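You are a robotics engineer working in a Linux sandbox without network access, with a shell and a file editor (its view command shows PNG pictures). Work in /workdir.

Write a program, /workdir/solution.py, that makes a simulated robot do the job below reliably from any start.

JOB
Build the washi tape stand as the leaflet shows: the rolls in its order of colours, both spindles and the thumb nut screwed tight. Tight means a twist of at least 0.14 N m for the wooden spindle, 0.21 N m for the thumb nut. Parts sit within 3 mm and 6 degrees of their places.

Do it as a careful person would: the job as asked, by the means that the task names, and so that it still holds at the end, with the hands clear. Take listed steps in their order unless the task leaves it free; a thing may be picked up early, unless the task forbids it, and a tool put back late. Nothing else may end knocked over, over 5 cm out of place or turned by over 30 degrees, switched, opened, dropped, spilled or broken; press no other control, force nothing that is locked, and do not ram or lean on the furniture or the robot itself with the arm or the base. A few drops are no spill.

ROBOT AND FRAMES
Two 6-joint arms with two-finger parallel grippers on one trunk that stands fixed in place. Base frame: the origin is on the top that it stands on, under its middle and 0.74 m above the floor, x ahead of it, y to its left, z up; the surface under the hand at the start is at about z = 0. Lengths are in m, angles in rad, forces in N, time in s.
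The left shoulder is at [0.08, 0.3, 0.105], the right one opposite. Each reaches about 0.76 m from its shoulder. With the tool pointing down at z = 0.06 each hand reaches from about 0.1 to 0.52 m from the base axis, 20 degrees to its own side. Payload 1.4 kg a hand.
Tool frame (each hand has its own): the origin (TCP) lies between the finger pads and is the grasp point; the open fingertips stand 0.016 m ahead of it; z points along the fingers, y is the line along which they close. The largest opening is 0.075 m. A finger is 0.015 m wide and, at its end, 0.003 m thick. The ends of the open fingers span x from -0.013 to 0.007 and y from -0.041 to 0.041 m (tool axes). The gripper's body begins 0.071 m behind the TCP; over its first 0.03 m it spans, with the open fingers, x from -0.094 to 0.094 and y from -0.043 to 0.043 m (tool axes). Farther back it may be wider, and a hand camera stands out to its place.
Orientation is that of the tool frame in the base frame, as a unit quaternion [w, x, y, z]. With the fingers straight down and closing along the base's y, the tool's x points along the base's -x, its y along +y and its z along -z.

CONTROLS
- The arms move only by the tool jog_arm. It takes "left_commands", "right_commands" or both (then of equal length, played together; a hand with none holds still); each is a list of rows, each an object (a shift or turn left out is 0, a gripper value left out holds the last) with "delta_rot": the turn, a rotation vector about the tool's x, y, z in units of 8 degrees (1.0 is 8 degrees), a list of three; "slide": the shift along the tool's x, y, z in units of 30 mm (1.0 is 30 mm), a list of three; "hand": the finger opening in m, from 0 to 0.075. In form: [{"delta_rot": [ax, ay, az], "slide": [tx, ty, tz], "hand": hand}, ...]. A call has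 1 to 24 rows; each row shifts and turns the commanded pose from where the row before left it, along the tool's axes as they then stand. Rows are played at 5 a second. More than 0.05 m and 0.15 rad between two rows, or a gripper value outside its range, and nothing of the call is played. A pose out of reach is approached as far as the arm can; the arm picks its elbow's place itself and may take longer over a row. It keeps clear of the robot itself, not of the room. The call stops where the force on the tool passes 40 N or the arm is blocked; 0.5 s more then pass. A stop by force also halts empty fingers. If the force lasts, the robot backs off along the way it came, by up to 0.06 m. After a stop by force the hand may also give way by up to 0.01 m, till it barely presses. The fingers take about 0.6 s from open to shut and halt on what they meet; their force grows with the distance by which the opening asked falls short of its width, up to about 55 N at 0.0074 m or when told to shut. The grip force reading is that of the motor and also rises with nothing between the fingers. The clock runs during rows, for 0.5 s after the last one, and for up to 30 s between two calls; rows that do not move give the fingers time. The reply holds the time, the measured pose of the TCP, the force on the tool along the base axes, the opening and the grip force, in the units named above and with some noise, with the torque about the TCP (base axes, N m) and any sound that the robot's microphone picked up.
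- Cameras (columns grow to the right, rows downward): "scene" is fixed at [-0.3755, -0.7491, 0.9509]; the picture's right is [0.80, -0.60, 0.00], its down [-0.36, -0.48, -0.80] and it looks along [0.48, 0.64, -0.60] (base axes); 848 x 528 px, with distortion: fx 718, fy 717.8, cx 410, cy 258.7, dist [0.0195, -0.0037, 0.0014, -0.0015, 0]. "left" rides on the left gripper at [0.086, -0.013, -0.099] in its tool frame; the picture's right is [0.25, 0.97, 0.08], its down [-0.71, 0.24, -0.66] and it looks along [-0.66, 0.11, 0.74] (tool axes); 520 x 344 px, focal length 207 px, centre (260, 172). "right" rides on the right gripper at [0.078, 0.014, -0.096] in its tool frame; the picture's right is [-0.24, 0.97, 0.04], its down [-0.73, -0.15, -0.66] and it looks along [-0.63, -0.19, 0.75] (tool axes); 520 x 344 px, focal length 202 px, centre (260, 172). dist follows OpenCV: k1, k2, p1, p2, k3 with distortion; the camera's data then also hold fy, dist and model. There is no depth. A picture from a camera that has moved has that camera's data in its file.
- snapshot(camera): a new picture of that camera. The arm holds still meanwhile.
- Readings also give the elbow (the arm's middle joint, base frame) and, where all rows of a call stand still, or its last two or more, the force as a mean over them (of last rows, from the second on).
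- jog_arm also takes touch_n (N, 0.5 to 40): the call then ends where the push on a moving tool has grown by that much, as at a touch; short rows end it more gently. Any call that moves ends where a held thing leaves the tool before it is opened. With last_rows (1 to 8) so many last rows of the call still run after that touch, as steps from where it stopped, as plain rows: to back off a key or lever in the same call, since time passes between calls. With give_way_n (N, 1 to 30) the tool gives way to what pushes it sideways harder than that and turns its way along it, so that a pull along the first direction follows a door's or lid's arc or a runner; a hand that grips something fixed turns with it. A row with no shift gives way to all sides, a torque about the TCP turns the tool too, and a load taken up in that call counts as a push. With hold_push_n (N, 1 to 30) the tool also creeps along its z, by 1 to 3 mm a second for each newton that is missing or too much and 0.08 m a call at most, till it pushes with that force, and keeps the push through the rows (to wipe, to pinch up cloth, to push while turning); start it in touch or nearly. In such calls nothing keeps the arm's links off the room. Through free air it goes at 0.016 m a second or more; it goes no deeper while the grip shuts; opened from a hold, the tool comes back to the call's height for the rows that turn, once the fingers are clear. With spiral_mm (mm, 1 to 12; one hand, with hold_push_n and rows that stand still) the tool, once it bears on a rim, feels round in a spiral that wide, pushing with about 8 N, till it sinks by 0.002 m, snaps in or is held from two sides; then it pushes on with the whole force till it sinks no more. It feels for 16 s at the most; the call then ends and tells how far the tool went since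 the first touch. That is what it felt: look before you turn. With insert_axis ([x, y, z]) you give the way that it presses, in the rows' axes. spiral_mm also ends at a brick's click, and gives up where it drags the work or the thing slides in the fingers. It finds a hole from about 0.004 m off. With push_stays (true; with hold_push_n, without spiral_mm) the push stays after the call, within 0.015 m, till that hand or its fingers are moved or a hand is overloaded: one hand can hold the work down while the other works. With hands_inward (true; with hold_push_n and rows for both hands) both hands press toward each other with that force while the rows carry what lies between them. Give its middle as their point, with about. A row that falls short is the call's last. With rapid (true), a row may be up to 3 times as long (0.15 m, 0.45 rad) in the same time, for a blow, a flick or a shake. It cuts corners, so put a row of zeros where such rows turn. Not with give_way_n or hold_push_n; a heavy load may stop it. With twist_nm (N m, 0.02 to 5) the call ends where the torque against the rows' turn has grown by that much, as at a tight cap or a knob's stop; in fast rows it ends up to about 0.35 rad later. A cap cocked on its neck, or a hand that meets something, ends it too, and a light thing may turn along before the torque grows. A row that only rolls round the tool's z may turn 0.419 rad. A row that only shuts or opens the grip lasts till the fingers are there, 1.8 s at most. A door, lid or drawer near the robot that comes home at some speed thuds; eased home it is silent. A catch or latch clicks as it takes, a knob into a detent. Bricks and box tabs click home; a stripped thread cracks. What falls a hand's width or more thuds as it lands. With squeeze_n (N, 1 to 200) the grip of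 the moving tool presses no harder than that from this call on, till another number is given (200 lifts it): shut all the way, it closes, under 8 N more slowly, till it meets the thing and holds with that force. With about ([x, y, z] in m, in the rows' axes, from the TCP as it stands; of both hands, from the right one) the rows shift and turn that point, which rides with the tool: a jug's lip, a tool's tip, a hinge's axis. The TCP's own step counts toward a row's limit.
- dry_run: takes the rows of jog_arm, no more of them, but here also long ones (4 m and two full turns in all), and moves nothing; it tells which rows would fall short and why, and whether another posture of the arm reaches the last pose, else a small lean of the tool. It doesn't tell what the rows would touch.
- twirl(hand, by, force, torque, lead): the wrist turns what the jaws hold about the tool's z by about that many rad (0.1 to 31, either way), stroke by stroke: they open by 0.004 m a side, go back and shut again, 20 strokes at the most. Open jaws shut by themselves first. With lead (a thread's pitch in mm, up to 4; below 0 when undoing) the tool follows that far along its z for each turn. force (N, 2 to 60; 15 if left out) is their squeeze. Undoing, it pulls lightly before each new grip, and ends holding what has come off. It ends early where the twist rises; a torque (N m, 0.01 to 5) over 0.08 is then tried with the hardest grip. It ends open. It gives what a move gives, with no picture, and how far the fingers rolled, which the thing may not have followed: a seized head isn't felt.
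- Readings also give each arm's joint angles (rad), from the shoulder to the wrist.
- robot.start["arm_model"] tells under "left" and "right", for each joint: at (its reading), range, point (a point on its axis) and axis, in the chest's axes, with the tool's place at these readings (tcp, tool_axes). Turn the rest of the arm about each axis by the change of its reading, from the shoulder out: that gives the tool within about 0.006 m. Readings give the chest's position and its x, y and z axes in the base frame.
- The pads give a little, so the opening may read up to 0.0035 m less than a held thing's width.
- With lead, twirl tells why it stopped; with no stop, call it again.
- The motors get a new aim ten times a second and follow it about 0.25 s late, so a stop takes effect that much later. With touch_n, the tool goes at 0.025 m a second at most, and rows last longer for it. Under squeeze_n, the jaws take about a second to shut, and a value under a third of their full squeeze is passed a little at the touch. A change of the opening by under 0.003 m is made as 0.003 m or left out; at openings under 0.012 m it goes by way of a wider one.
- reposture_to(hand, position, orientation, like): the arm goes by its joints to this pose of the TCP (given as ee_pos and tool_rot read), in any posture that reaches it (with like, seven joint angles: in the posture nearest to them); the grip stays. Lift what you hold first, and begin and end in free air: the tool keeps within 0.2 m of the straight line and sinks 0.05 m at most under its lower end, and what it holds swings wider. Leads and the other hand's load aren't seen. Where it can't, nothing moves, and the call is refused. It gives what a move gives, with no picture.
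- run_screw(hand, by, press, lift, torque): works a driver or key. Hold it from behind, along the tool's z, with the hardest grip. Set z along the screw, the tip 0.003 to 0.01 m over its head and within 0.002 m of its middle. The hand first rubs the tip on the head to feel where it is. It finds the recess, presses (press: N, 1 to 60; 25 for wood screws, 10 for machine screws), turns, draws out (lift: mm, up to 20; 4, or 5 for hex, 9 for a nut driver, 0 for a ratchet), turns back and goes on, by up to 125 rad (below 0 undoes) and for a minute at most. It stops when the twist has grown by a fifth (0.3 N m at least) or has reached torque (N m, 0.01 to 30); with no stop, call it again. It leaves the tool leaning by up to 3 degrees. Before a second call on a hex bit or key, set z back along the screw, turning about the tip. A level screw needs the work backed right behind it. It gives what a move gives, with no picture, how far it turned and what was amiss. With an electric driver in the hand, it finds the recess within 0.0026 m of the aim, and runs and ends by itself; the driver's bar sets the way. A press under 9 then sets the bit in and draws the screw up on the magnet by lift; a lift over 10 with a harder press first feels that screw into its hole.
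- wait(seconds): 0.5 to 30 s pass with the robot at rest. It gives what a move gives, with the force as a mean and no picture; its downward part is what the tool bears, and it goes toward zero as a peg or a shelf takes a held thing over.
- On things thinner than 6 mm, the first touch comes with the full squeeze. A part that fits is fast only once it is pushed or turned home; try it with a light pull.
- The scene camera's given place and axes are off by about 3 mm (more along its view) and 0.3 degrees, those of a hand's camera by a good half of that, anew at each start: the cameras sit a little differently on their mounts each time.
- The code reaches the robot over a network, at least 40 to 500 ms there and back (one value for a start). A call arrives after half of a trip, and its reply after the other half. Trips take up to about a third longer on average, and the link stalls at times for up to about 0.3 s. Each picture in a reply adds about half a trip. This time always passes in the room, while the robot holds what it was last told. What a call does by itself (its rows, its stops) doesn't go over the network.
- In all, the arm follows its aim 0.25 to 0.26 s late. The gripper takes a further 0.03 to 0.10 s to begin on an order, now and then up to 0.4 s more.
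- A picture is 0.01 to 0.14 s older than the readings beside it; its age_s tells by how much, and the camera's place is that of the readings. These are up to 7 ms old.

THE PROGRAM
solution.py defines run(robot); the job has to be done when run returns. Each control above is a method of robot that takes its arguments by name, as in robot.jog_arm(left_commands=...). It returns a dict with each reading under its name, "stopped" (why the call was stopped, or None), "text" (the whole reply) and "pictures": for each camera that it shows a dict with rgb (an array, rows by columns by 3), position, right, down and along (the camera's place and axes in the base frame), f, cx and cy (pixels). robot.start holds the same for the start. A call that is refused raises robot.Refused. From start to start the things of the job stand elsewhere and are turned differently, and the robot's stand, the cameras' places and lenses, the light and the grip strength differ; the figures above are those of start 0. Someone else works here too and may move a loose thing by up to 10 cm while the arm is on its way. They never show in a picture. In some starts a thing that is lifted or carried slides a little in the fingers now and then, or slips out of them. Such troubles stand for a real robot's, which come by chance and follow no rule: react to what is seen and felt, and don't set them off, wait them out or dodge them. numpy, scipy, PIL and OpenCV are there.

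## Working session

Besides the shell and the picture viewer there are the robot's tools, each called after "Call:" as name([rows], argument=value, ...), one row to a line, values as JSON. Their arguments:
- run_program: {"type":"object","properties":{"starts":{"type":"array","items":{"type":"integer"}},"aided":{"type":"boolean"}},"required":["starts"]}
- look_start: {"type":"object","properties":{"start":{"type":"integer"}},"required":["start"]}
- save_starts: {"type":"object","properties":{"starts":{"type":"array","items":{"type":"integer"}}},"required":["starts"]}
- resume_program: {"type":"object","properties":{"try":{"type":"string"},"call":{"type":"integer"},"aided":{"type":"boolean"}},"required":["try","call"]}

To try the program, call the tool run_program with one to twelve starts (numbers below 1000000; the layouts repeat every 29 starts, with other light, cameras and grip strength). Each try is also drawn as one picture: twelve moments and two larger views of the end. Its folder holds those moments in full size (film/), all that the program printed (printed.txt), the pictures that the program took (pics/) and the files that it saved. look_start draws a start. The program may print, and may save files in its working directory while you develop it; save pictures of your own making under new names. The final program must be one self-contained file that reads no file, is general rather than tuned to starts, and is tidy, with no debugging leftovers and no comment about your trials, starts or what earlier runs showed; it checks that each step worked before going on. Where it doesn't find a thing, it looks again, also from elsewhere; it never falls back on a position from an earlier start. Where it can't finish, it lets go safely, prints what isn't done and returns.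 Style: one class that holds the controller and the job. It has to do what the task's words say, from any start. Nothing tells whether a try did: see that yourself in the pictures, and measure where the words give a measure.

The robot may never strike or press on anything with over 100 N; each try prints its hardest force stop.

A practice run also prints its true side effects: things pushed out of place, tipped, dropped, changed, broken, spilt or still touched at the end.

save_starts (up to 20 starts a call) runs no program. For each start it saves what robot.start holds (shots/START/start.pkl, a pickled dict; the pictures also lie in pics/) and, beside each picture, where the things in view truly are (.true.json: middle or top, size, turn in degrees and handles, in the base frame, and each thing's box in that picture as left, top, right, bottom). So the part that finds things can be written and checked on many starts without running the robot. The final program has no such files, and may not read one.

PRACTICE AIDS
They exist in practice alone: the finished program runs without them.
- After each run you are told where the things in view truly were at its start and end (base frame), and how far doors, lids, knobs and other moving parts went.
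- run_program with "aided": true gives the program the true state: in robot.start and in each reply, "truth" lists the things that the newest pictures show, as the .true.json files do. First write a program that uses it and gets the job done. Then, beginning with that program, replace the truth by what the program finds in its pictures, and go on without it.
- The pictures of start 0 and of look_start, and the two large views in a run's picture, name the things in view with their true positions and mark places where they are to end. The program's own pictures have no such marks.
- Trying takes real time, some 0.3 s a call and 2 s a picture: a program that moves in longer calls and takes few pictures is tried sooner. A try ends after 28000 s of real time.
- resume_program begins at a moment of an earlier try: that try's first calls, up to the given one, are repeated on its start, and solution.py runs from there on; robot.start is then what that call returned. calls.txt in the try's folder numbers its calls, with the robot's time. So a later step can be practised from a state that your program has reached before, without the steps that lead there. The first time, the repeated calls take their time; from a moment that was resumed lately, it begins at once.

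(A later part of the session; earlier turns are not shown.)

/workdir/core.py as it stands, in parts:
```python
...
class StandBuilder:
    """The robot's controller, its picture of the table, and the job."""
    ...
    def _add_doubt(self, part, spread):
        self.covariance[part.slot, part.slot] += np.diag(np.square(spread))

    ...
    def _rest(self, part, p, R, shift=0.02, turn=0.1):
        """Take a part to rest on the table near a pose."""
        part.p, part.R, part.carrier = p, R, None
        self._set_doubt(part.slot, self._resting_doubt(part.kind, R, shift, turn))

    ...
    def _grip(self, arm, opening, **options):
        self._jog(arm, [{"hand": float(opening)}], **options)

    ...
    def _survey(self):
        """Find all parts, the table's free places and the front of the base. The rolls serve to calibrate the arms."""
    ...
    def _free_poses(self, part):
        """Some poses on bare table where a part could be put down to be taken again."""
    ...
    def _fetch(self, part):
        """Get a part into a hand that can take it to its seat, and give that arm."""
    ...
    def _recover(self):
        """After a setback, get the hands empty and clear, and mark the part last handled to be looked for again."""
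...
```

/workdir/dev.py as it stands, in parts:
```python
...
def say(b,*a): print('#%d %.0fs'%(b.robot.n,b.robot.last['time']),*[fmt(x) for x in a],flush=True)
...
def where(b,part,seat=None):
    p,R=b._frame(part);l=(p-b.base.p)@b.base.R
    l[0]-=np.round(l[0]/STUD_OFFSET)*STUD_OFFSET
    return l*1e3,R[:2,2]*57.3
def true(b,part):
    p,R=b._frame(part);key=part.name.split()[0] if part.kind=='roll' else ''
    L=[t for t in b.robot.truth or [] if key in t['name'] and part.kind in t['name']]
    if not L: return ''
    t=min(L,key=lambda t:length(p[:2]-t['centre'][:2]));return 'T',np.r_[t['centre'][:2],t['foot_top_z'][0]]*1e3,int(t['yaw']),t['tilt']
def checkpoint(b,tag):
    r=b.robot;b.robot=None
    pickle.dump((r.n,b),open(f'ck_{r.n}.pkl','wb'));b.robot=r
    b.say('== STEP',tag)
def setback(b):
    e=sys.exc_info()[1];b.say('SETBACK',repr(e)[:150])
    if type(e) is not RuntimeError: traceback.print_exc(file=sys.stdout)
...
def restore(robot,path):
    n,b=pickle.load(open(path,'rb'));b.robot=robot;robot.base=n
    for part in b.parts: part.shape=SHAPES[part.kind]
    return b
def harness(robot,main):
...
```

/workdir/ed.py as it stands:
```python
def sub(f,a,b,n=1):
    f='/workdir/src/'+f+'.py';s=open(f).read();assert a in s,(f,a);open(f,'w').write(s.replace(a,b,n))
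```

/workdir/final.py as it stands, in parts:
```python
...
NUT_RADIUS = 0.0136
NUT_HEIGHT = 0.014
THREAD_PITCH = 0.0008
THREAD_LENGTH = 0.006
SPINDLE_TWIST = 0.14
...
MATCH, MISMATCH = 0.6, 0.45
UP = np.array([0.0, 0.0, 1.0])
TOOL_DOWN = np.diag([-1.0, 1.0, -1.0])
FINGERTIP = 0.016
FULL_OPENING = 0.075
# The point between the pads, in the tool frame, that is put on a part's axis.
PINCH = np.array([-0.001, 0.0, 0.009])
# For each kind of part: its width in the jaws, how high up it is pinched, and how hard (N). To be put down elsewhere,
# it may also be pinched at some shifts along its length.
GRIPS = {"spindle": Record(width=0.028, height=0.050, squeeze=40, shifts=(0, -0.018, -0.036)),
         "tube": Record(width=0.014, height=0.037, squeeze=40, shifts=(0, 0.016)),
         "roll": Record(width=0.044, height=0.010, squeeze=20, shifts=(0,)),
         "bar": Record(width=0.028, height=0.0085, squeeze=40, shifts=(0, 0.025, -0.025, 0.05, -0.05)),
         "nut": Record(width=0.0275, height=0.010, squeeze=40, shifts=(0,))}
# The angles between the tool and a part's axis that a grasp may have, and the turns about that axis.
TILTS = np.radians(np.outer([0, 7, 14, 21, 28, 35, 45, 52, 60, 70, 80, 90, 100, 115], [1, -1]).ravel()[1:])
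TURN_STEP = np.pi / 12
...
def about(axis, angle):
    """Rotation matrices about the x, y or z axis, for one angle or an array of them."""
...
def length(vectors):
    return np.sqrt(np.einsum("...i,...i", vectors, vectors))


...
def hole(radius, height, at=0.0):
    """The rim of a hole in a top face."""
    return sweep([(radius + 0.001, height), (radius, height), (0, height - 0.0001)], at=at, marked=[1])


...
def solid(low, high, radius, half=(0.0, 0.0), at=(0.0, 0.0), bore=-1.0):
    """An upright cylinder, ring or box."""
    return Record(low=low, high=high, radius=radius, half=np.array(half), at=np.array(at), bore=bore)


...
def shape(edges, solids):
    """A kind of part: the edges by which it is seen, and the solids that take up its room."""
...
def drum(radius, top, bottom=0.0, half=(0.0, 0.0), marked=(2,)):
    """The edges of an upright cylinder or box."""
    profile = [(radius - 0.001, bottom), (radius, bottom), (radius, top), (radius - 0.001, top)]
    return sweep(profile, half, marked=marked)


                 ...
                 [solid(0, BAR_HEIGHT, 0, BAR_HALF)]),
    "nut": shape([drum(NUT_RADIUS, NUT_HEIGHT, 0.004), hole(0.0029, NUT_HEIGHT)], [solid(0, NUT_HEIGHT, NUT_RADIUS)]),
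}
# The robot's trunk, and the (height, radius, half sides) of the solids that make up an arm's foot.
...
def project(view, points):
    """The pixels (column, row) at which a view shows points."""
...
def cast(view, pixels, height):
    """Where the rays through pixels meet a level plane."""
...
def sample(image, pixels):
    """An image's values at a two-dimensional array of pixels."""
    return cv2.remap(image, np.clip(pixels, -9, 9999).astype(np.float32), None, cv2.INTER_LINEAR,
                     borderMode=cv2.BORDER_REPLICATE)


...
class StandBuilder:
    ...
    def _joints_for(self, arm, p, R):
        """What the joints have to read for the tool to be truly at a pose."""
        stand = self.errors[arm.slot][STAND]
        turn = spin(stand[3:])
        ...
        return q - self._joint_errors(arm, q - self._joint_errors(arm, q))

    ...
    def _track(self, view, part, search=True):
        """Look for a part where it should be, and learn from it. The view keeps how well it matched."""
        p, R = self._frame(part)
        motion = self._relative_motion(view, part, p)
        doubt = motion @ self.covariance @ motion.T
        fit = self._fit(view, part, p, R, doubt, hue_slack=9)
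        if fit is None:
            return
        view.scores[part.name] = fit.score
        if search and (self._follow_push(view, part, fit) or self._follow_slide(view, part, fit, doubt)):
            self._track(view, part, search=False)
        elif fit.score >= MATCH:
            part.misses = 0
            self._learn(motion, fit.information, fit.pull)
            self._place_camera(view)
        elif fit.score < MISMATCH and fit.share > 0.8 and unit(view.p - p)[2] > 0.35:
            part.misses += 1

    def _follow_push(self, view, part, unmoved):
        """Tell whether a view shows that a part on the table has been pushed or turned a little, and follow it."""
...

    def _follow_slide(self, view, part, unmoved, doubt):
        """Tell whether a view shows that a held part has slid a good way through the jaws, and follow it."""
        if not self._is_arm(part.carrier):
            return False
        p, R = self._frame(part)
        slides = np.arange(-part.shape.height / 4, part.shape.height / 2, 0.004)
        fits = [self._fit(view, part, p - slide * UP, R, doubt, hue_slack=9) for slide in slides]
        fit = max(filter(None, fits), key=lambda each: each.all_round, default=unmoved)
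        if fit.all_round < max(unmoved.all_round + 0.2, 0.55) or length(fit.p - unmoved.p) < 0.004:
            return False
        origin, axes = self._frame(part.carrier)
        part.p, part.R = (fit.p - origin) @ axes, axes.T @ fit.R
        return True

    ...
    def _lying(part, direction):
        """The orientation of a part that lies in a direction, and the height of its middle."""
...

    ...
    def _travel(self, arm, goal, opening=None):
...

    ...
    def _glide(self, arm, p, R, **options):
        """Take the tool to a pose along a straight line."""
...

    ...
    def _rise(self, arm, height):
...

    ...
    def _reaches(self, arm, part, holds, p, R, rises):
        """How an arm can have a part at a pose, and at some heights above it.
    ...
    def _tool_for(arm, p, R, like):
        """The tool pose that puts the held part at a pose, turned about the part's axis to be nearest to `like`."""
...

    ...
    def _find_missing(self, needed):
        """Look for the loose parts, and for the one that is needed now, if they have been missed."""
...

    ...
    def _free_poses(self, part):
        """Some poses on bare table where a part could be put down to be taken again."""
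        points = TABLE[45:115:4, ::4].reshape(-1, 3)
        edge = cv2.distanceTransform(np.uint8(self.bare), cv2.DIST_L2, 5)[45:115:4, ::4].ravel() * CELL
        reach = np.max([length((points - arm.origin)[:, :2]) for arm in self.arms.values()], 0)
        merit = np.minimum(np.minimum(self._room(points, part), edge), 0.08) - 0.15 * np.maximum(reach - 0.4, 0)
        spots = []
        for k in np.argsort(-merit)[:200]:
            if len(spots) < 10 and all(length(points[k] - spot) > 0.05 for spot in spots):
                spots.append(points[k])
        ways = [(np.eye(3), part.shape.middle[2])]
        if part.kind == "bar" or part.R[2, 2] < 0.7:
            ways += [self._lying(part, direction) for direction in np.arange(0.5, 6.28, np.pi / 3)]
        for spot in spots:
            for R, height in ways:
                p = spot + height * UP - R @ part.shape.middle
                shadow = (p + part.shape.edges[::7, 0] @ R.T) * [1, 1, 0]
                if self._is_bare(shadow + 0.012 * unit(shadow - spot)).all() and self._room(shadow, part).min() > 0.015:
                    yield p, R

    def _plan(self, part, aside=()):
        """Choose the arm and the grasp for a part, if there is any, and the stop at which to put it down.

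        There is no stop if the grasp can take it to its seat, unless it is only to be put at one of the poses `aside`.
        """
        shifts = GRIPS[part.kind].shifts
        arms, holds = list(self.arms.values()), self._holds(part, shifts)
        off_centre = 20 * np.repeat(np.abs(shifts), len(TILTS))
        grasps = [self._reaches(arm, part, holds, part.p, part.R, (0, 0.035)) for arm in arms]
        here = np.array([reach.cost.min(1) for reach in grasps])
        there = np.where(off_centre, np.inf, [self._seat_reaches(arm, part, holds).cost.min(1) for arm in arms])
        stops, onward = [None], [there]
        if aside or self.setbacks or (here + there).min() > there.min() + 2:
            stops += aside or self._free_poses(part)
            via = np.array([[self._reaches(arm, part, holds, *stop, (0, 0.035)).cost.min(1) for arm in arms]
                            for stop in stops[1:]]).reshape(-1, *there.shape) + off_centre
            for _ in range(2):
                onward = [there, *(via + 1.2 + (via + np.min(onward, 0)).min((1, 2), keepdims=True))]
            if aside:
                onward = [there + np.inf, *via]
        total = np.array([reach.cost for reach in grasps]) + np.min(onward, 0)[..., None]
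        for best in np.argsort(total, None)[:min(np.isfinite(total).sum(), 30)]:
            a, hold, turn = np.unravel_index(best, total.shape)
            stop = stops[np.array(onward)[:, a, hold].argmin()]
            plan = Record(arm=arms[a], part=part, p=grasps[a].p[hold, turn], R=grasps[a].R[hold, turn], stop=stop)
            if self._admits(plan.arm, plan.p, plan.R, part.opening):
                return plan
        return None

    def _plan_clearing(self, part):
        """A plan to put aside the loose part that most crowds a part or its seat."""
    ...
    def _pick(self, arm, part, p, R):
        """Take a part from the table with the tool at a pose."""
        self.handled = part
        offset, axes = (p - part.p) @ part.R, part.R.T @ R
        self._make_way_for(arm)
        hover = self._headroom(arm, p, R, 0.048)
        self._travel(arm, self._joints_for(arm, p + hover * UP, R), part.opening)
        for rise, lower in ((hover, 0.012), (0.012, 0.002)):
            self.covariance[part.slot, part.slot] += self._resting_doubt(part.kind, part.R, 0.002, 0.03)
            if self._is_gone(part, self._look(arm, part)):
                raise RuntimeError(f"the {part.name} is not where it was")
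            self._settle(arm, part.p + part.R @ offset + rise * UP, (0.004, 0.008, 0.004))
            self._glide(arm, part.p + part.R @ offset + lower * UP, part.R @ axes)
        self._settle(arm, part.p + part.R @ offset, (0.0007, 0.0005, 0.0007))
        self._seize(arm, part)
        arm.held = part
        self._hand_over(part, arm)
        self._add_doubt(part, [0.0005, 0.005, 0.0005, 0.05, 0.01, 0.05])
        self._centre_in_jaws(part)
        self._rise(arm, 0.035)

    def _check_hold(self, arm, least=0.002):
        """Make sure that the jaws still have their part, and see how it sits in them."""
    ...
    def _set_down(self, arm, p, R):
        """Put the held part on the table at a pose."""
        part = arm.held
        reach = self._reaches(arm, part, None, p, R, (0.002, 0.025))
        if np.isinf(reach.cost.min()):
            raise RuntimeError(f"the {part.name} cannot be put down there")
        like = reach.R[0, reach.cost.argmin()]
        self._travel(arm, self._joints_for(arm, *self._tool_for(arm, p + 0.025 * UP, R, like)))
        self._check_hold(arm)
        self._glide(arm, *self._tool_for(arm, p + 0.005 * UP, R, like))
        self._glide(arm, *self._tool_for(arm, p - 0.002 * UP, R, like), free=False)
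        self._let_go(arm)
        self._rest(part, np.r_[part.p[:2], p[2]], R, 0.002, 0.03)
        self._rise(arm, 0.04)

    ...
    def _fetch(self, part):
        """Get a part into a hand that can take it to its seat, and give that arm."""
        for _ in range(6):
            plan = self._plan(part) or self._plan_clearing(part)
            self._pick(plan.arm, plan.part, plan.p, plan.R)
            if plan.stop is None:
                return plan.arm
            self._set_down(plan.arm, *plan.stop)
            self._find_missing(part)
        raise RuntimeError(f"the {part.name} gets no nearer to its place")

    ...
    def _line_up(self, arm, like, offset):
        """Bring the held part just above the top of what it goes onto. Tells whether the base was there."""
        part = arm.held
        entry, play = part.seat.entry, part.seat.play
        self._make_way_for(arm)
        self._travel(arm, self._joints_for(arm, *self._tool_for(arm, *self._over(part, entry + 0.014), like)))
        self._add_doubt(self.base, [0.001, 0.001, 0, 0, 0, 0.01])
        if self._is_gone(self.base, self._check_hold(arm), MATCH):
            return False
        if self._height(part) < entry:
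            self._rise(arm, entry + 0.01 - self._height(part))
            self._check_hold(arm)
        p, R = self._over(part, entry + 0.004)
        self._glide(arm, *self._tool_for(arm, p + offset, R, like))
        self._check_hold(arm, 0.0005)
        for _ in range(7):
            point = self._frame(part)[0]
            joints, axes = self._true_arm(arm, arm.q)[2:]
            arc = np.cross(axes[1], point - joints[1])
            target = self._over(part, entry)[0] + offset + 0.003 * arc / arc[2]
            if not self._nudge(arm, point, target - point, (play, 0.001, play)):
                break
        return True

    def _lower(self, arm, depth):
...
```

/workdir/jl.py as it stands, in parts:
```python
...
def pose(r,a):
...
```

```bash
cd /workdir && export OMP_NUM_THREADS=1 OPENBLAS_NUM_THREADS=1; cp -r src tmp/src_ctx9; cp final.py tmp/final_ctx9.py; python3 - <<'E'
from ed import sub
sub('a_head','NUT_HEIGHT = 0.014\n','NUT_HEIGHT = 0.014\nCOLLAR_HEIGHT = 0.004\n')
sub('a_head','''    "nut": shape([drum(NUT_RADIUS, NUT_HEIGHT, 0.004), hole(0.0029, NUT_HEIGHT)], [solid(0, NUT_HEIGHT, NUT_RADIUS)]),
''','''    "nut": shape([drum(NUT_RADIUS, NUT_HEIGHT, COLLAR_HEIGHT, marked=(1, 2)),
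                  hole(0.0029, NUT_HEIGHT), hole(0.0029, 0) @ OVERTURNED],
                 [solid(COLLAR_HEIGHT, NUT_HEIGHT, NUT_RADIUS), solid(0, COLLAR_HEIGHT, 0.008)]),
''')
sub('a_head','TOOL_DOWN = np.diag([-1.0, 1.0, -1.0])\n','TOOL_DOWN = np.diag([-1.0, 1.0, -1.0])\nOVERTURNED = np.diag([1.0, -1.0, -1.0])\n')
sub('a_head','''# it may also be pinched at some shifts along its length.
GRIPS = {"spindle": Record(width=0.028, height=0.050, squeeze=40, shifts=(0, -0.018, -0.036)),
         "tube": Record(width=0.014, height=0.037, squeeze=40, shifts=(0, 0.016)),
         "roll": Record(width=0.044, height=0.010, squeeze=20, shifts=(0,)),
         "bar": Record(width=0.028, height=0.0085, squeeze=40, shifts=(0, 0.025, -0.025, 0.05, -0.05)),
         "nut": Record(width=0.0275, height=0.010, squeeze=40, shifts=(0,))}''','''# it may also be pinched at some shifts along its length, and be let go with a lean (rad) from which it settles.
GRIPS = {"spindle": Record(width=0.028, height=0.050, squeeze=40, lean=0, shifts=(0, -0.018, -0.036)),
         "tube": Record(width=0.014, height=0.037, squeeze=40, lean=0, shifts=(0, 0.016)),
         "roll": Record(width=0.044, height=0.010, squeeze=20, lean=0, shifts=(0,)),
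         "bar": Record(width=0.028, height=0.0085, squeeze=40, lean=0, shifts=(0, 0.025, -0.025, 0.05, -0.05)),
         "nut": Record(width=0.0275, height=0.010, squeeze=40, lean=0.17, shifts=(0, -0.005))}''')
sub('a_head','''TILTS = np.radians(np.outer([0, 7, 14, 21, 28, 35, 45, 52, 60, 70, 80, 90, 100, 115], [1, -1]).ravel()[1:])''',
'''TILTS = np.radians([0, 7, 14, 21, 28, 35, 45, 52, 60, 70, 80, 90, 100, 115, 128, 135, 142, 170])
TILTS = np.outer(TILTS, [1, -1]).ravel()[1:]''')
sub('c_see','''        if search and (self._follow_push(view, part, fit) or self._follow_slide(view, part, fit, doubt)):
''','''        if search and (self._follow_push(view, part, fit) or self._follow_overturn(view, part, fit)
                       or self._follow_slide(view, part, fit, doubt)):
''')
sub('c_see','''    def _follow_slide(self''','''    def _follow_overturn(self, view, part, fit):
        """Tell whether a close view shows that the nut lies the other way up, and follow it.

        Its hole opens level with its rim when it is upright, and higher by the collar when it is overturned.
        """
        if part.kind != "nut" or part.carrier or abs(part.R[2, 2]) < 0.99:
            return False
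        if fit.score < MISMATCH or fit.share < 0.7 or length(view.p - fit.p) > 0.2:
            return False
        middle = UP * (NUT_HEIGHT + COLLAR_HEIGHT) / 2
        centre, contrasts = fit.p + fit.R @ middle, []
        rings = np.multiply.outer([0.002, 0.0038], about("z", np.arange(16) * np.pi / 8)[..., 0])
        for mouth in (NUT_HEIGHT * UP - middle, middle):
            inner, outer = sample(view.image, project(view, centre + mouth + rings)).mean(2) + 0.001
            contrasts.append(max(np.mean(1 - inner / outer), 0.1))
        if (contrasts[1] - contrasts[0]) * part.R[2, 2] < 0.18:
            return False
        self.say('OVERTURNED', part.R[2, 2], contrasts, self.true(part)) #D
        part.R = part.R @ OVERTURNED
        part.p = cast(view, project(view, centre), centre[2] + COLLAR_HEIGHT * part.R[2, 2]) - part.R @ middle
        return True

    def _follow_slide(self''')
sub('g_carry','''            for _ in range(2):
                onward = [there, *(via + 1.2 + (via + np.min(onward, 0)).min((1, 2), keepdims=True))]
''','''            leans = np.abs(TILTS - TILTS[:, None])
            leaning = np.where(leans <= GRIPS[part.kind].lean, 4 * leans, np.inf)
            down = (via.reshape(-1, 1, len(TILTS)) + leaning).min(2).reshape(via.shape)
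            for _ in range(3):
                onward = [there, *(down + 1.2 + (via + np.min(onward, 0)).min((1, 2), keepdims=True))]
''')
sub('g_carry','''            ways += [self._lying(part, direction) for direction in np.arange(0.5, 6.28, np.pi / 3)]
''','''            ways += [self._lying(part, direction) for direction in np.arange(0.5, 6.28, np.pi / 3)]
            ways += [(OVERTURNED, NUT_HEIGHT - part.shape.middle[2])] * (part.kind == "nut")
''')
sub('g_carry','''        """Take a part from the table with the tool at a pose."""''','''        """Take a part from the table with the tool at a pose, unless it turns out to lie the other way up."""''')
sub('g_carry','''                raise RuntimeError(f"the {part.name} is not where it was")
''','''                raise RuntimeError(f"the {part.name} is not where it was")
            if (part.R @ axes)[2, 2] > 0:
                self._rise(arm, 0.03)
                return
''')
sub('g_carry','''        reach = self._reaches(arm, part, None, p, R, (0.002, 0.025))
        if np.isinf(reach.cost.min()):
            raise RuntimeError(f"the {part.name} cannot be put down there")
        like = reach.R[0, reach.cost.argmin()]
        self._travel(arm, self._joints_for(arm, *self._tool_for(arm, p + 0.025 * UP, R, like)))
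        self._check_hold(arm)
        self._glide(arm, *self._tool_for(arm, p + 0.005 * UP, R, like))
        self._glide(arm, *self._tool_for(arm, p - 0.002 * UP, R, like), free=False)
''','''        leans = np.unique(GRIPS[part.kind].lean * np.linspace(-1, 1, 5))
        holds = PINCH + about("y", leans) @ (part.p - PINCH), about("y", leans) @ part.R
        reach = self._reaches(arm, part, holds, p, R, (0.002, 0.025))
        if np.isinf(reach.cost.min()):
            raise RuntimeError(f"the {part.name} cannot be put down there")
        best = np.unravel_index(np.argmin(reach.cost + 2.5 * np.abs(leans)[:, None]), reach.cost.shape)
        tool_p, tool_R = reach.p[best], reach.R[best]
        self._travel(arm, self._joints_for(arm, tool_p + 0.025 * UP, tool_R))
        self._check_hold(arm)
        if not leans[best[0]]:
            tool_p, tool_R = self._tool_for(arm, p, R, tool_R)
        self.say('lean', leans[best[0]], np.degrees(np.arccos(-tool_R[2, 2]))) #D
        self._glide(arm, tool_p + 0.005 * UP, tool_R)
        self._glide(arm, tool_p - 0.002 * UP, tool_R, free=False)
''')
sub('g_carry','''        for _ in range(6):
            plan = self._plan(part) or self._plan_clearing(part)
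            self._pick(plan.arm, plan.part, plan.p, plan.R)
            if plan.stop is None:
                return plan.arm
            self._set_down(plan.arm, *plan.stop)
            self._find_missing(part)
''','''        for _ in range(7):
            plan = self._plan(part) or self._plan_clearing(part)
            self._pick(plan.arm, plan.part, plan.p, plan.R)
            if plan.arm.held and plan.stop is None:
                return plan.arm
            if plan.arm.held:
                self._set_down(plan.arm, *plan.stop)
            self._find_missing(part)
''')
E
grep -n "part.R\[2, 2\] < 0.7" -B3 -A4 src/g_carry.py; python3 build.py; cat smoke.py | head -40; cat slide1.py
```

```text
12-            if len(spots) < 10 and all(length(points[k] - spot) > 0.05 for spot in spots):
13-                spots.append(points[k])
14-        ways = [(np.eye(3), part.shape.middle[2])]
15:        if part.kind == "bar" or part.R[2, 2] < 0.7:
16-            ways += [self._lying(part, direction) for direction in np.arange(0.5, 6.28, np.pi / 3)]
17-            ways += [(OVERTURNED, NUT_HEIGHT - part.shape.middle[2])] * (part.kind == "nut")
18-        for spot in spots:
19-            for R, height in ways:
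unused own in _relative_motion
unused self in _follow_overturn
import sys;sys.argv=['','[]']
import core;adm=core.StandBuilder._admits
from g9 import *
i=6
s=pickle.load(open(f'shots/{i}/start.pkl','rb'));b=StandBuilder(Record(start=s,dry=True,dry_run=lambda **k:{'text':str(len(list(k.values())[0]))},jog_arm=lambda **k:dict(s,stopped=None)));from_truth(b,truth(i));b.floor=0;b.bare[:]=True;b.wall[:]=.55
StandBuilder.say=lambda b,*a:print(*[fmt(x) for x in a]);StandBuilder._admits=adm;b._make_way_for=lambda a:None
for part in b.to_do[::4]:
    t=time.time();pl=b._plan(part);q=b._joints_for(pl.arm,pl.p+b._headroom(pl.arm,pl.p,pl.R,.04)*UP,pl.R);print(part.name,len(b._route(pl.arm,q,.06)),b._clearance(pl.arm,q[None],.06)[:,0],time.time()-t);b._travel(pl.arm,q,.06)
"""practice: the whole job, with parts gripped higher up than the program believes"""
import sys,glob; sys.path.insert(0,'/workdir')
from dev import *
done=set();state={}
pick,seize,centre=StandBuilder._pick,StandBuilder._seize,StandBuilder._centre_in_jaws
def _pick(b,arm,part,p,R):
    rng=np.random.default_rng(int(abs(part.p[0])*1e6));state['s']=0
    if part.R[2,2]>.9 and part.name not in done and (part.kind!='roll' or rng.random()<.3):
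        done.add(part.name);state['s']=rng.uniform(.5,1)*dict(tube=.028,spindle=.014,roll=.008,bar=.005,nut=.007)[part.kind]
    try: pick(b,arm,part,p,R)
    finally: state['s']=0
def _seize(b,arm,part,squeeze=None):
    if state.get('s'):
        p,R=b._tool(arm);b._glide(arm,p+state['s']*UP,R);b._settle(arm,p+state['s']*UP,(.0007,.0005,.0007));state['d']=b._tool(arm)[0]-p
    seize(b,arm,part,squeeze)
def _centre(b,part):
    if state.get('s'): part.p=part.p+state['d']@b._tool(part.carrier)[1];b.say('FAKE',part.name,state['d']*1e3)
    centre(b,part)
StandBuilder._pick,StandBuilder._seize,StandBuilder._centre_in_jaws=_pick,_seize,_centre
def main(r): StandBuilder(r).build()
def run(robot): harness(robot,main)
```

```bash
cd /workdir && export OMP_NUM_THREADS=1 OPENBLAS_NUM_THREADS=1; python3 - <<'E'
from ed import sub
sub('g_carry','''if part.kind == "bar" or part.R[2, 2] < 0.7:''','''if part.kind == "bar" or part.carrier or part.R[2, 2] < 0.7:''')
sub('c_see','''    def _follow_overturn(self, view, part, fit):
''','''    def _follow_overturn(self, view, part, fit):
''')
sub('c_see','''COLLAR_HEIGHT * part.R[2, 2]) - part.R @ middle
''','''COLLAR_HEIGHT * part.R[2, 2]) - part.R @ middle
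        self._add_doubt(part, [0.003, 0.003, 0, 0, 0, 0])
''')
E
python3 build.py; python3 smoke.py; cat drop1.py; cat > ud5.py <<'E'
from dev import *
import glob
class R0: n=0;last={'time':0}
StandBuilder._admits=lambda *a:True
for ck in ('039_start416/ck_581','039_start416/ck_28','037_start306/ck_654'):
    b=restore(R0(),f'runs/{ck}.pkl');P=b.parts[-1]
    if P.p[2]>.002: P.p=np.array([.25,0,0])
    for a in b.arms.values(): a.held=None
    b._rest(P,P.p*[1,1,0]+.014*UP,OVERTURNED)
    for k in range(5):
        t=time.time();pl=b._plan(P);print(time.time()-t)
        if not pl or pl.stop is None: break
        b._rest(P,*pl.stop)
E
python3 ud5.py
```

```text
unused own in _relative_motion
plan left spindle right cost 9.63 0.24 3.55 tilt 90.00 0 via ([0.32 -0.18 0.01] 0.00)
left spindle 2 [0.05 0.02 0.05  inf] 7.656882286071777
plan teal roll left cost 1.68 0.83 0.35 tilt 14.00 0 via None
teal roll 1 [0.04 0.03 0.02  inf] 0.439084529876709
plan purple roll right cost 1.25 0.71 0.26 tilt 14.00 0 via None
bending route 79.09
purple roll 4 [0.04 0.03 0.03  inf] 2.9901890754699707
bending route 79.06
plan thumb nut left cost 2.20 0.45 1.68 tilt 7.00 0 via None
thumb nut 3 [0.04 0.03 0.03  inf] 0.7583146095275879
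"""practice: put parts into awkward places by opening the jaws there, and take views of them"""
import sys,glob; sys.path.insert(0,'/workdir')
from dev import *
rng=np.random.default_rng(1)
def awkward(b,part):
    others=[o for o in b._known_parts() if o is not part and o.carrier is None and o.kind in('roll','bar')]
    for _ in range(60):
        a=rng.uniform(0,6.28);d=about('z',a)[:,0]
        if rng.random()<.4 or not others:
            side=rng.choice([-1,1]);d=side*b.base.R[:,1];edge=b.base.p+b.base.R@[rng.uniform(-.07,.07),side*.035,.018]
        else:
            o=others[rng.integers(len(others))]
            if o.kind=='bar': d=o.R[:,1]*rng.choice([-1,1])
            edge=o.p+d*(.022 if o.kind=='roll' else .014)+UP*o.shape.height
        R,h=(np.eye(3),part.shape.middle[2])
        if part.kind in('spindle','tube','bar'): R,h=b._lying(part,heading(d)+rng.choice([0,np.pi])+rng.normal()*.3)
        mid=edge+d*part.shape.size*rng.uniform(.2,.65)+UP*(h+rng.uniform(.012,.03))
        if b._is_bare(mid+d*.03) and length(mid[:2]-[.06,.3])>.16: yield mid-R@part.shape.middle,R
def drop(b,arm):
    part=arm.held
    for p,R in awkward(b,part):
        reach=b._reaches(arm,part,None,p,R,(0,.02))
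        if reach.cost.min()<6:
            b._travel(arm,b._joints_for(arm,*b._tool_for(arm,p,R,reach.R[0,reach.cost.argmin()])))
            b._grip(arm,part.opening);b.robot.wait(seconds=1);b.say('DROPPED',part.name,p*1e3)
            raise RuntimeError('practice drop')
done=set()
pick=StandBuilder._pick
def _pick(b,arm,part,p,R):
    pick(b,arm,part,p,R)
    if part.name not in done: done.add(part.name);drop(b,arm)
StandBuilder._pick=_pick
again=StandBuilder._find_again
def _again(b,part):
    b.checkpoint('again '+part.name)
    try: again(b,part)
    finally:
        key=part.name.split()[0] if part.kind=='roll' else ''
        b.say('AGAIN',part.name,part.p is not None and ((part.p+part.R@part.shape.middle)*1e3,np.degrees(np.arccos(np.clip(part.R[2,2],-1,1)))),[(np.array(t['centre'])*1e3,t['tilt']) for t in b.robot.truth or [] if key in t['name'] and part.kind in t['name'] and 'cap' not in t['name']])
StandBuilder._find_again=_again
def main(r):
    b=StandBuilder(r);b._survey()
    for part in b.to_do:
        b.setbacks,b.false_alarms=0,set();b.say('== PART',part.name)
        for k in range(6):
            try:
                if k: b._recover()
                b.handled=part;b._find_missing(part)
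                while (pl:=b._plan(part) or b._plan_clearing(part)).part is not part:
                    b.say('CLEARING',pl.part.name);pick(b,pl.arm,pl.part,pl.p,pl.R);b._set_down(pl.arm,*pl.stop);b._find_missing(part)
                b._pick(pl.arm,part,pl.p,pl.R);b._check_hold(pl.arm);b._put_aside(pl.arm)
                b.say('OK',part.name,k,pl.arm.held is None,b.true(part))
                if pl.arm.held: b._recover()
                break
            except RuntimeError: b.setback();b.setbacks+=1
        else:
            b.say('LOST',part.name)
            if part.p is None: b.parts.remove(part)
def run(robot): harness(robot,main)
#0 0s plan thumb nut right cost 10.94 0.33 1.85 tilt -142.00 -0.01 via ([0.13 -0.09 0.01] 0.00)
7.284336566925049
#0 0s plan thumb nut left cost 6.29 0.25 1.85 tilt -52.00 0 via ([0.22 -0.01 0.00] 1.00)
7.048984050750732
#0 0s plan thumb nut left cost 2.05 0.20 1.85 tilt -0.00 0 via None
0.49851012229919434
#0 0s plan thumb nut right cost 11.60 0.34 1.67 tilt -142.00 -0.01 via ([0.20 0.24 0.01] 0.00)
7.321609735488892
#0 0s plan thumb nut left cost 6.73 0.32 1.67 tilt -52.00 0 via ([0.14 -0.02 0.00] 1.00)
6.612982749938965
#0 0s plan thumb nut left cost 1.87 0.20 1.67 tilt -0.00 0 via None
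0.6084840297698975
#0 0s plan thumb nut right cost 11.91 0.34 2.41 tilt 135.00 -0.01 via ([0.25 -0.05 0.01] 0.00)
7.712431907653809
#0 0s plan thumb nut right cost 7.09 0.30 2.43 tilt -52.00 0 via ([0.14 0.07 0.00] 1.00)
6.931231498718262
#0 0s plan thumb nut left cost 2.59 0.23 2.36 tilt -7.00 0 via None
3.7078967094421387
```

```bash
cd /workdir && cat > flip1.py <<'E'
"""practice: drop the nut again and again, and fetch it each time"""
import sys,glob; sys.path.insert(0,'/workdir')
from dev import *
rng=np.random.default_rng(1)
def drop(b,arm):
    part=arm.held
    spots=[p for p,R in b._free_poses(part) if R[2,2]>.9]
    for _ in range(80):
        p=spots[rng.integers(len(spots))]+rng.normal(size=3)*[.02,.02,0]+rng.uniform(.05,.1)*UP
        R=about('z',rng.uniform(0,6.28))@about('y',rng.uniform(.3,1.2))
        reach=b._reaches(arm,part,None,p,R,(0,.02))
        if reach.cost.min()<6:
            b._travel(arm,b._joints_for(arm,*b._tool_for(arm,p,R,reach.R[0,reach.cost.argmin()])))
            b._grip(arm,part.opening);b.robot.wait(seconds=1);b.say('DROPPED',part.name,p*1e3)
            return
again=StandBuilder._find_again
def _again(b,part):
    b.checkpoint('again '+part.name)
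    try: again(b,part)
    finally:
        b.say('AGAIN',part.name,part.p is not None and ((part.p+part.R@part.shape.middle)*1e3,np.degrees(np.arccos(np.clip(part.R[2,2],-1,1)))),[(np.array(t['centre'])*1e3,t['tilt']) for t in b.robot.truth or [] if 'thumb' in t['name']])
StandBuilder._find_again=_again
def main(r):
    b=StandBuilder(r);b._survey();part=b.to_do[-1]
    for rnd in range(6):
        b.setbacks,b.false_alarms=int(rnd>0),set();b.say('== ROUND',rnd)
        for k in range(5):
            try:
                if b.setbacks: b._recover()
                b.handled=part;b._find_missing(part)
                arm=b._fetch(part);b._check_hold(arm)
                b.say('OK',k,b.true(part));drop(b,arm)
                break
            except RuntimeError: b.setback();b.setbacks+=1
        else:
            b.say('LOST',part.name);return
def run(robot): harness(robot,main)
E
cp flip1.py solution.py
```

```text
(no output)
```

Call:
run_program(starts=[440,441,442,443], aided=true)

```text
start 440: the program ran to its end; ended at 728 s after 356 calls; force stops 0; side effects: none; picture: runs/040_start440/film.png
truly, at the start (base frame, m): iron stand base middle [0.353, 0.099, 0.042], turned -78.0 degrees; brass tube middle [0.335, -0.016, 0.023], turned -59.0 degrees; red dotty washi roll middle [0.468, 0.176, -0.002], turned -173.0 degrees; orange dotty washi roll middle [0.49, 0.007, -0.002], turned 69.0 degrees; yellow dotty washi roll middle [0.24, -0.13, -0.002], turned -61.0 degrees; green dotty washi roll middle [0.198, 0.283, -0.002], turned -55.0 degrees; teal dotty washi roll middle [0.305, 0.228, -0.002], turned 98.0 degrees; blue dotty washi roll middle [0.409, -0.022, -0.002], turned -141.0 degrees; purple dotty washi roll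 middle [0.208, 0.199, -0.002], turned -35.0 degrees; pink dotty washi roll middle [0.496, -0.137, -0.002], turned 71.0 degrees; keeper bar middle [0.337, 0.304, -0.004], turned 180.0 degrees; wooden spindle middle [0.174, 0.122, 0.005], turned 178.0 degrees; wooden spindle middle [0.097, 0.044, 0.005], turned 164.0 degrees; thumb nut middle [0.265, 0.039, -0.002], turned -13.0 degrees; brass press cap middle [0.416, -0.317, -0.003], turned 45.0 degrees; brass press cap middle [0.371, -0.262, -0.003], turned 143.0 degrees
truly, at the end (base frame, m): iron stand base middle [0.353, 0.099, 0.042], turned -78.0 degrees; brass tube middle [0.336, -0.016, 0.023], turned -57.0 degrees; red dotty washi roll middle [0.468, 0.176, -0.002], turned -173.0 degrees; orange dotty washi roll middle [0.49, 0.007, -0.002], turned 69.0 degrees; yellow dotty washi roll middle [0.24, -0.13, -0.002], turned -61.0 degrees; green dotty washi roll middle [0.198, 0.283, -0.002], turned -55.0 degrees; teal dotty washi roll middle [0.305, 0.228, -0.002], turned 98.0 degrees; blue dotty washi roll middle [0.427, -0.012, -0.002], turned -133.0 degrees; purple dotty washi roll middle [0.208, 0.199, -0.002], turned -35.0 degrees; pink dotty washi roll middle [0.496, -0.137, -0.002], turned 71.0 degrees; keeper bar middle [0.337, 0.304, -0.004], turned 180.0 degrees; wooden spindle middle [0.174, 0.122, 0.005], turned 178.0 degrees; wooden spindle middle [0.097, 0.044, 0.005], turned 164.0 degrees; thumb nut middle [0.189, 0.002, 0.005], turned -140.0 degrees; red heart charm middle [0.222, -0.238, -0.005], turned -66.0 degrees; pink disc charm middle [0.287, -0.405, -0.005], turned -104.0 degrees

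start 441: the program ran to its end; ended at 896 s after 450 calls; force stops 0; side effects: none; picture: runs/040_start441/film.png
truly, at the start (base frame, m): iron stand base middle [0.236, 0.112, 0.048], turned -91.0 degrees; brass tube middle [0.187, -0.014, 0.03], turned -79.0 degrees; red dotty washi roll middle [0.164, 0.362, 0.005], turned -72.0 degrees; orange dotty washi roll middle [0.219, -0.184, 0.005], turned -80.0 degrees; yellow dotty washi roll middle [0.244, -0.087, 0.005], turned -172.0 degrees; green dotty washi roll middle [0.245, 0.266, 0.005], turned -98.0 degrees; teal dotty washi roll middle [0.145, 0.238, 0.005], turned -108.0 degrees; blue dotty washi roll middle [0.31, -0.042, 0.005], turned 39.0 degrees; purple dotty washi roll middle [0.012, -0.122, 0.005], turned 144.0 degrees; pink dotty washi roll middle [0.309, 0.038, 0.005], turned -112.0 degrees; keeper bar middle [0.319, 0.3, 0.003], turned 100.0 degrees; wooden spindle middle [0.145, 0.033, 0.012], turned -82.0 degrees; wooden spindle middle [0.376, -0.104, 0.012], turned -146.0 degrees; thumb nut middle [0.013, 0.132, 0.005], turned 14.0 degrees; brass press cap middle [0.376, -0.262, 0.004], turned 52.0 degrees; brass press cap middle [0.329, -0.194, 0.004], turned 122.0 degrees
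truly, at the end (base frame, m): iron stand base middle [0.236, 0.112, 0.048], turned -91.0 degrees; brass tube middle [0.187, -0.014, 0.03], turned -80.0 degrees; red dotty washi roll middle [0.164, 0.362, 0.005], turned -72.0 degrees; orange dotty washi roll middle [0.219, -0.184, 0.005], turned -80.0 degrees; yellow dotty washi roll middle [0.249, -0.096, 0.005], turned -160.0 degrees; teal dotty washi roll middle [0.145, 0.238, 0.005], turned -108.0 degrees; blue dotty washi roll middle [0.319, -0.047, 0.005], turned 28.0 degrees; purple dotty washi roll middle [0.012, -0.122, 0.005], turned 144.0 degrees; pink dotty washi roll middle [0.309, 0.038, 0.005], turned -112.0 degrees; keeper bar middle [0.319, 0.3, 0.003], turned 100.0 degrees; wooden spindle middle [0.145, 0.033, 0.012], turned -82.0 degrees; wooden spindle middle [0.38, -0.104, 0.011], turned -62.0 degrees; thumb nut middle [0.225, -0.011, 0.005], turned -15.0 degrees; brass press cap middle [0.329, -0.194, 0.004], turned 122.0 degrees; red heart charm middle [0.145, -0.205, 0.002], turned -144.0 degrees; plaque back middle [0.272, -0.448, 0.025], turned -87.0 degrees

start 442: the program ran to its end; ended at 742 s after 391 calls; force stops 0; side effects: none; picture: runs/040_start442/film.png
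truly, at the start (base frame, m): iron stand base middle [0.305, 0.164, 0.042], turned 18.0 degrees; brass tube middle [0.329, 0.023, 0.023], turned -75.0 degrees; red dotty washi roll middle [0.478, 0.035, -0.002], turned -79.0 degrees; orange dotty washi roll middle [0.281, 0.08, -0.002], turned 114.0 degrees; yellow dotty washi roll middle [0.132, 0.217, -0.002], turned 94.0 degrees; green dotty washi roll middle [0.367, 0.057, -0.002], turned -163.0 degrees; teal dotty washi roll middle [0.122, -0.002, -0.002], turned -18.0 degrees; blue dotty washi roll middle [0.467, 0.189, -0.002], turned 21.0 degrees; purple dotty washi roll middle [0.161, -0.089, -0.002], turned -73.0 degrees; pink dotty washi roll middle [0.407, -0.138, -0.002], turned -137.0 degrees; keeper bar middle [0.308, 0.375, -0.004], turned -28.0 degrees; wooden spindle middle [0.21, 0.006, 0.005], turned 92.0 degrees; wooden spindle middle [0.412, -0.071, 0.005], turned 6.0 degrees; thumb nut middle [0.423, 0.067, -0.002], turned 33.0 degrees; brass press cap middle [0.394, -0.308, -0.003], turned 139.0 degrees; brass press cap middle [0.358, -0.257, -0.003], turned 133.0 degrees
truly, at the end (base frame, m): iron stand base middle [0.305, 0.164, 0.042], turned 18.0 degrees; brass tube middle [0.367, 0.024, -0.002], turned -80.0 degrees; orange dotty washi roll middle [0.281, 0.08, -0.002], turned 114.0 degrees; yellow dotty washi roll middle [0.132, 0.217, -0.002], turned 94.0 degrees; teal dotty washi roll middle [0.122, -0.002, -0.002], turned -18.0 degrees; purple dotty washi roll middle [0.161, -0.089, -0.002], turned -73.0 degrees; pink dotty washi roll middle [0.407, -0.138, -0.002], turned -137.0 degrees; keeper bar middle [0.308, 0.375, -0.004], turned -28.0 degrees; wooden spindle middle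 [0.21, 0.006, 0.005], turned 92.0 degrees; wooden spindle middle [0.412, -0.071, 0.005], turned 6.0 degrees; thumb nut middle [0.172, 0.037, -0.002], turned -137.0 degrees; thick spacer frame middle [0.244, -0.619, 0.01], turned -92.0 degrees; plaque back middle [0.32, -0.416, 0.018], turned -92.0 degrees; red heart charm middle [0.265, -0.221, -0.005], turned -134.0 degrees; brass press cap middle [0.313, -0.21, -0.003], turned 96.0 degrees; clear pane middle [0.333, -0.621, 0.006], turned -92.0 degrees

start 443: the program ran to its end; ended at 862 s after 417 calls; force stops 0; side effects: none; picture: runs/040_start443/film.png
truly, at the start (base frame, m): iron stand base middle [0.33, 0.302, 0.045], turned -80.0 degrees; brass tube middle [0.241, 0.16, 0.026], turned -116.0 degrees; red dotty washi roll middle [0.325, 0.02, 0.002], turned 93.0 degrees; orange dotty washi roll middle [0.118, 0.511, 0.002], turned -73.0 degrees; yellow dotty washi roll middle [0.337, 0.536, 0.002], turned 77.0 degrees; green dotty washi roll middle [0.11, -0.01, 0.002], turned 49.0 degrees; teal dotty washi roll middle [0.311, 0.484, 0.002], turned 54.0 degrees; blue dotty washi roll middle [0.423, 0.344, 0.002], turned 10.0 degrees; purple dotty washi roll middle [0.421, 0.061, 0.002], turned -132.0 degrees; pink dotty washi roll middle [0.206, 0.126, 0.002], turned 142.0 degrees; keeper bar middle [0.141, 0.371, -0.001], turned 86.0 degrees; wooden spindle middle [0.336, 0.149, 0.008], turned 21.0 degrees; wooden spindle middle [0.449, 0.243, 0.008], turned -85.0 degrees; thumb nut middle [0.181, 0.201, 0.001], turned -179.0 degrees; starry backing board middle [0.381, -0.246, 0.01], turned -94.0 degrees; shaker plaque leaflet middle [0.571, -0.3, 0.127], turned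 -94.0 degrees
truly, at the end (base frame, m):
```

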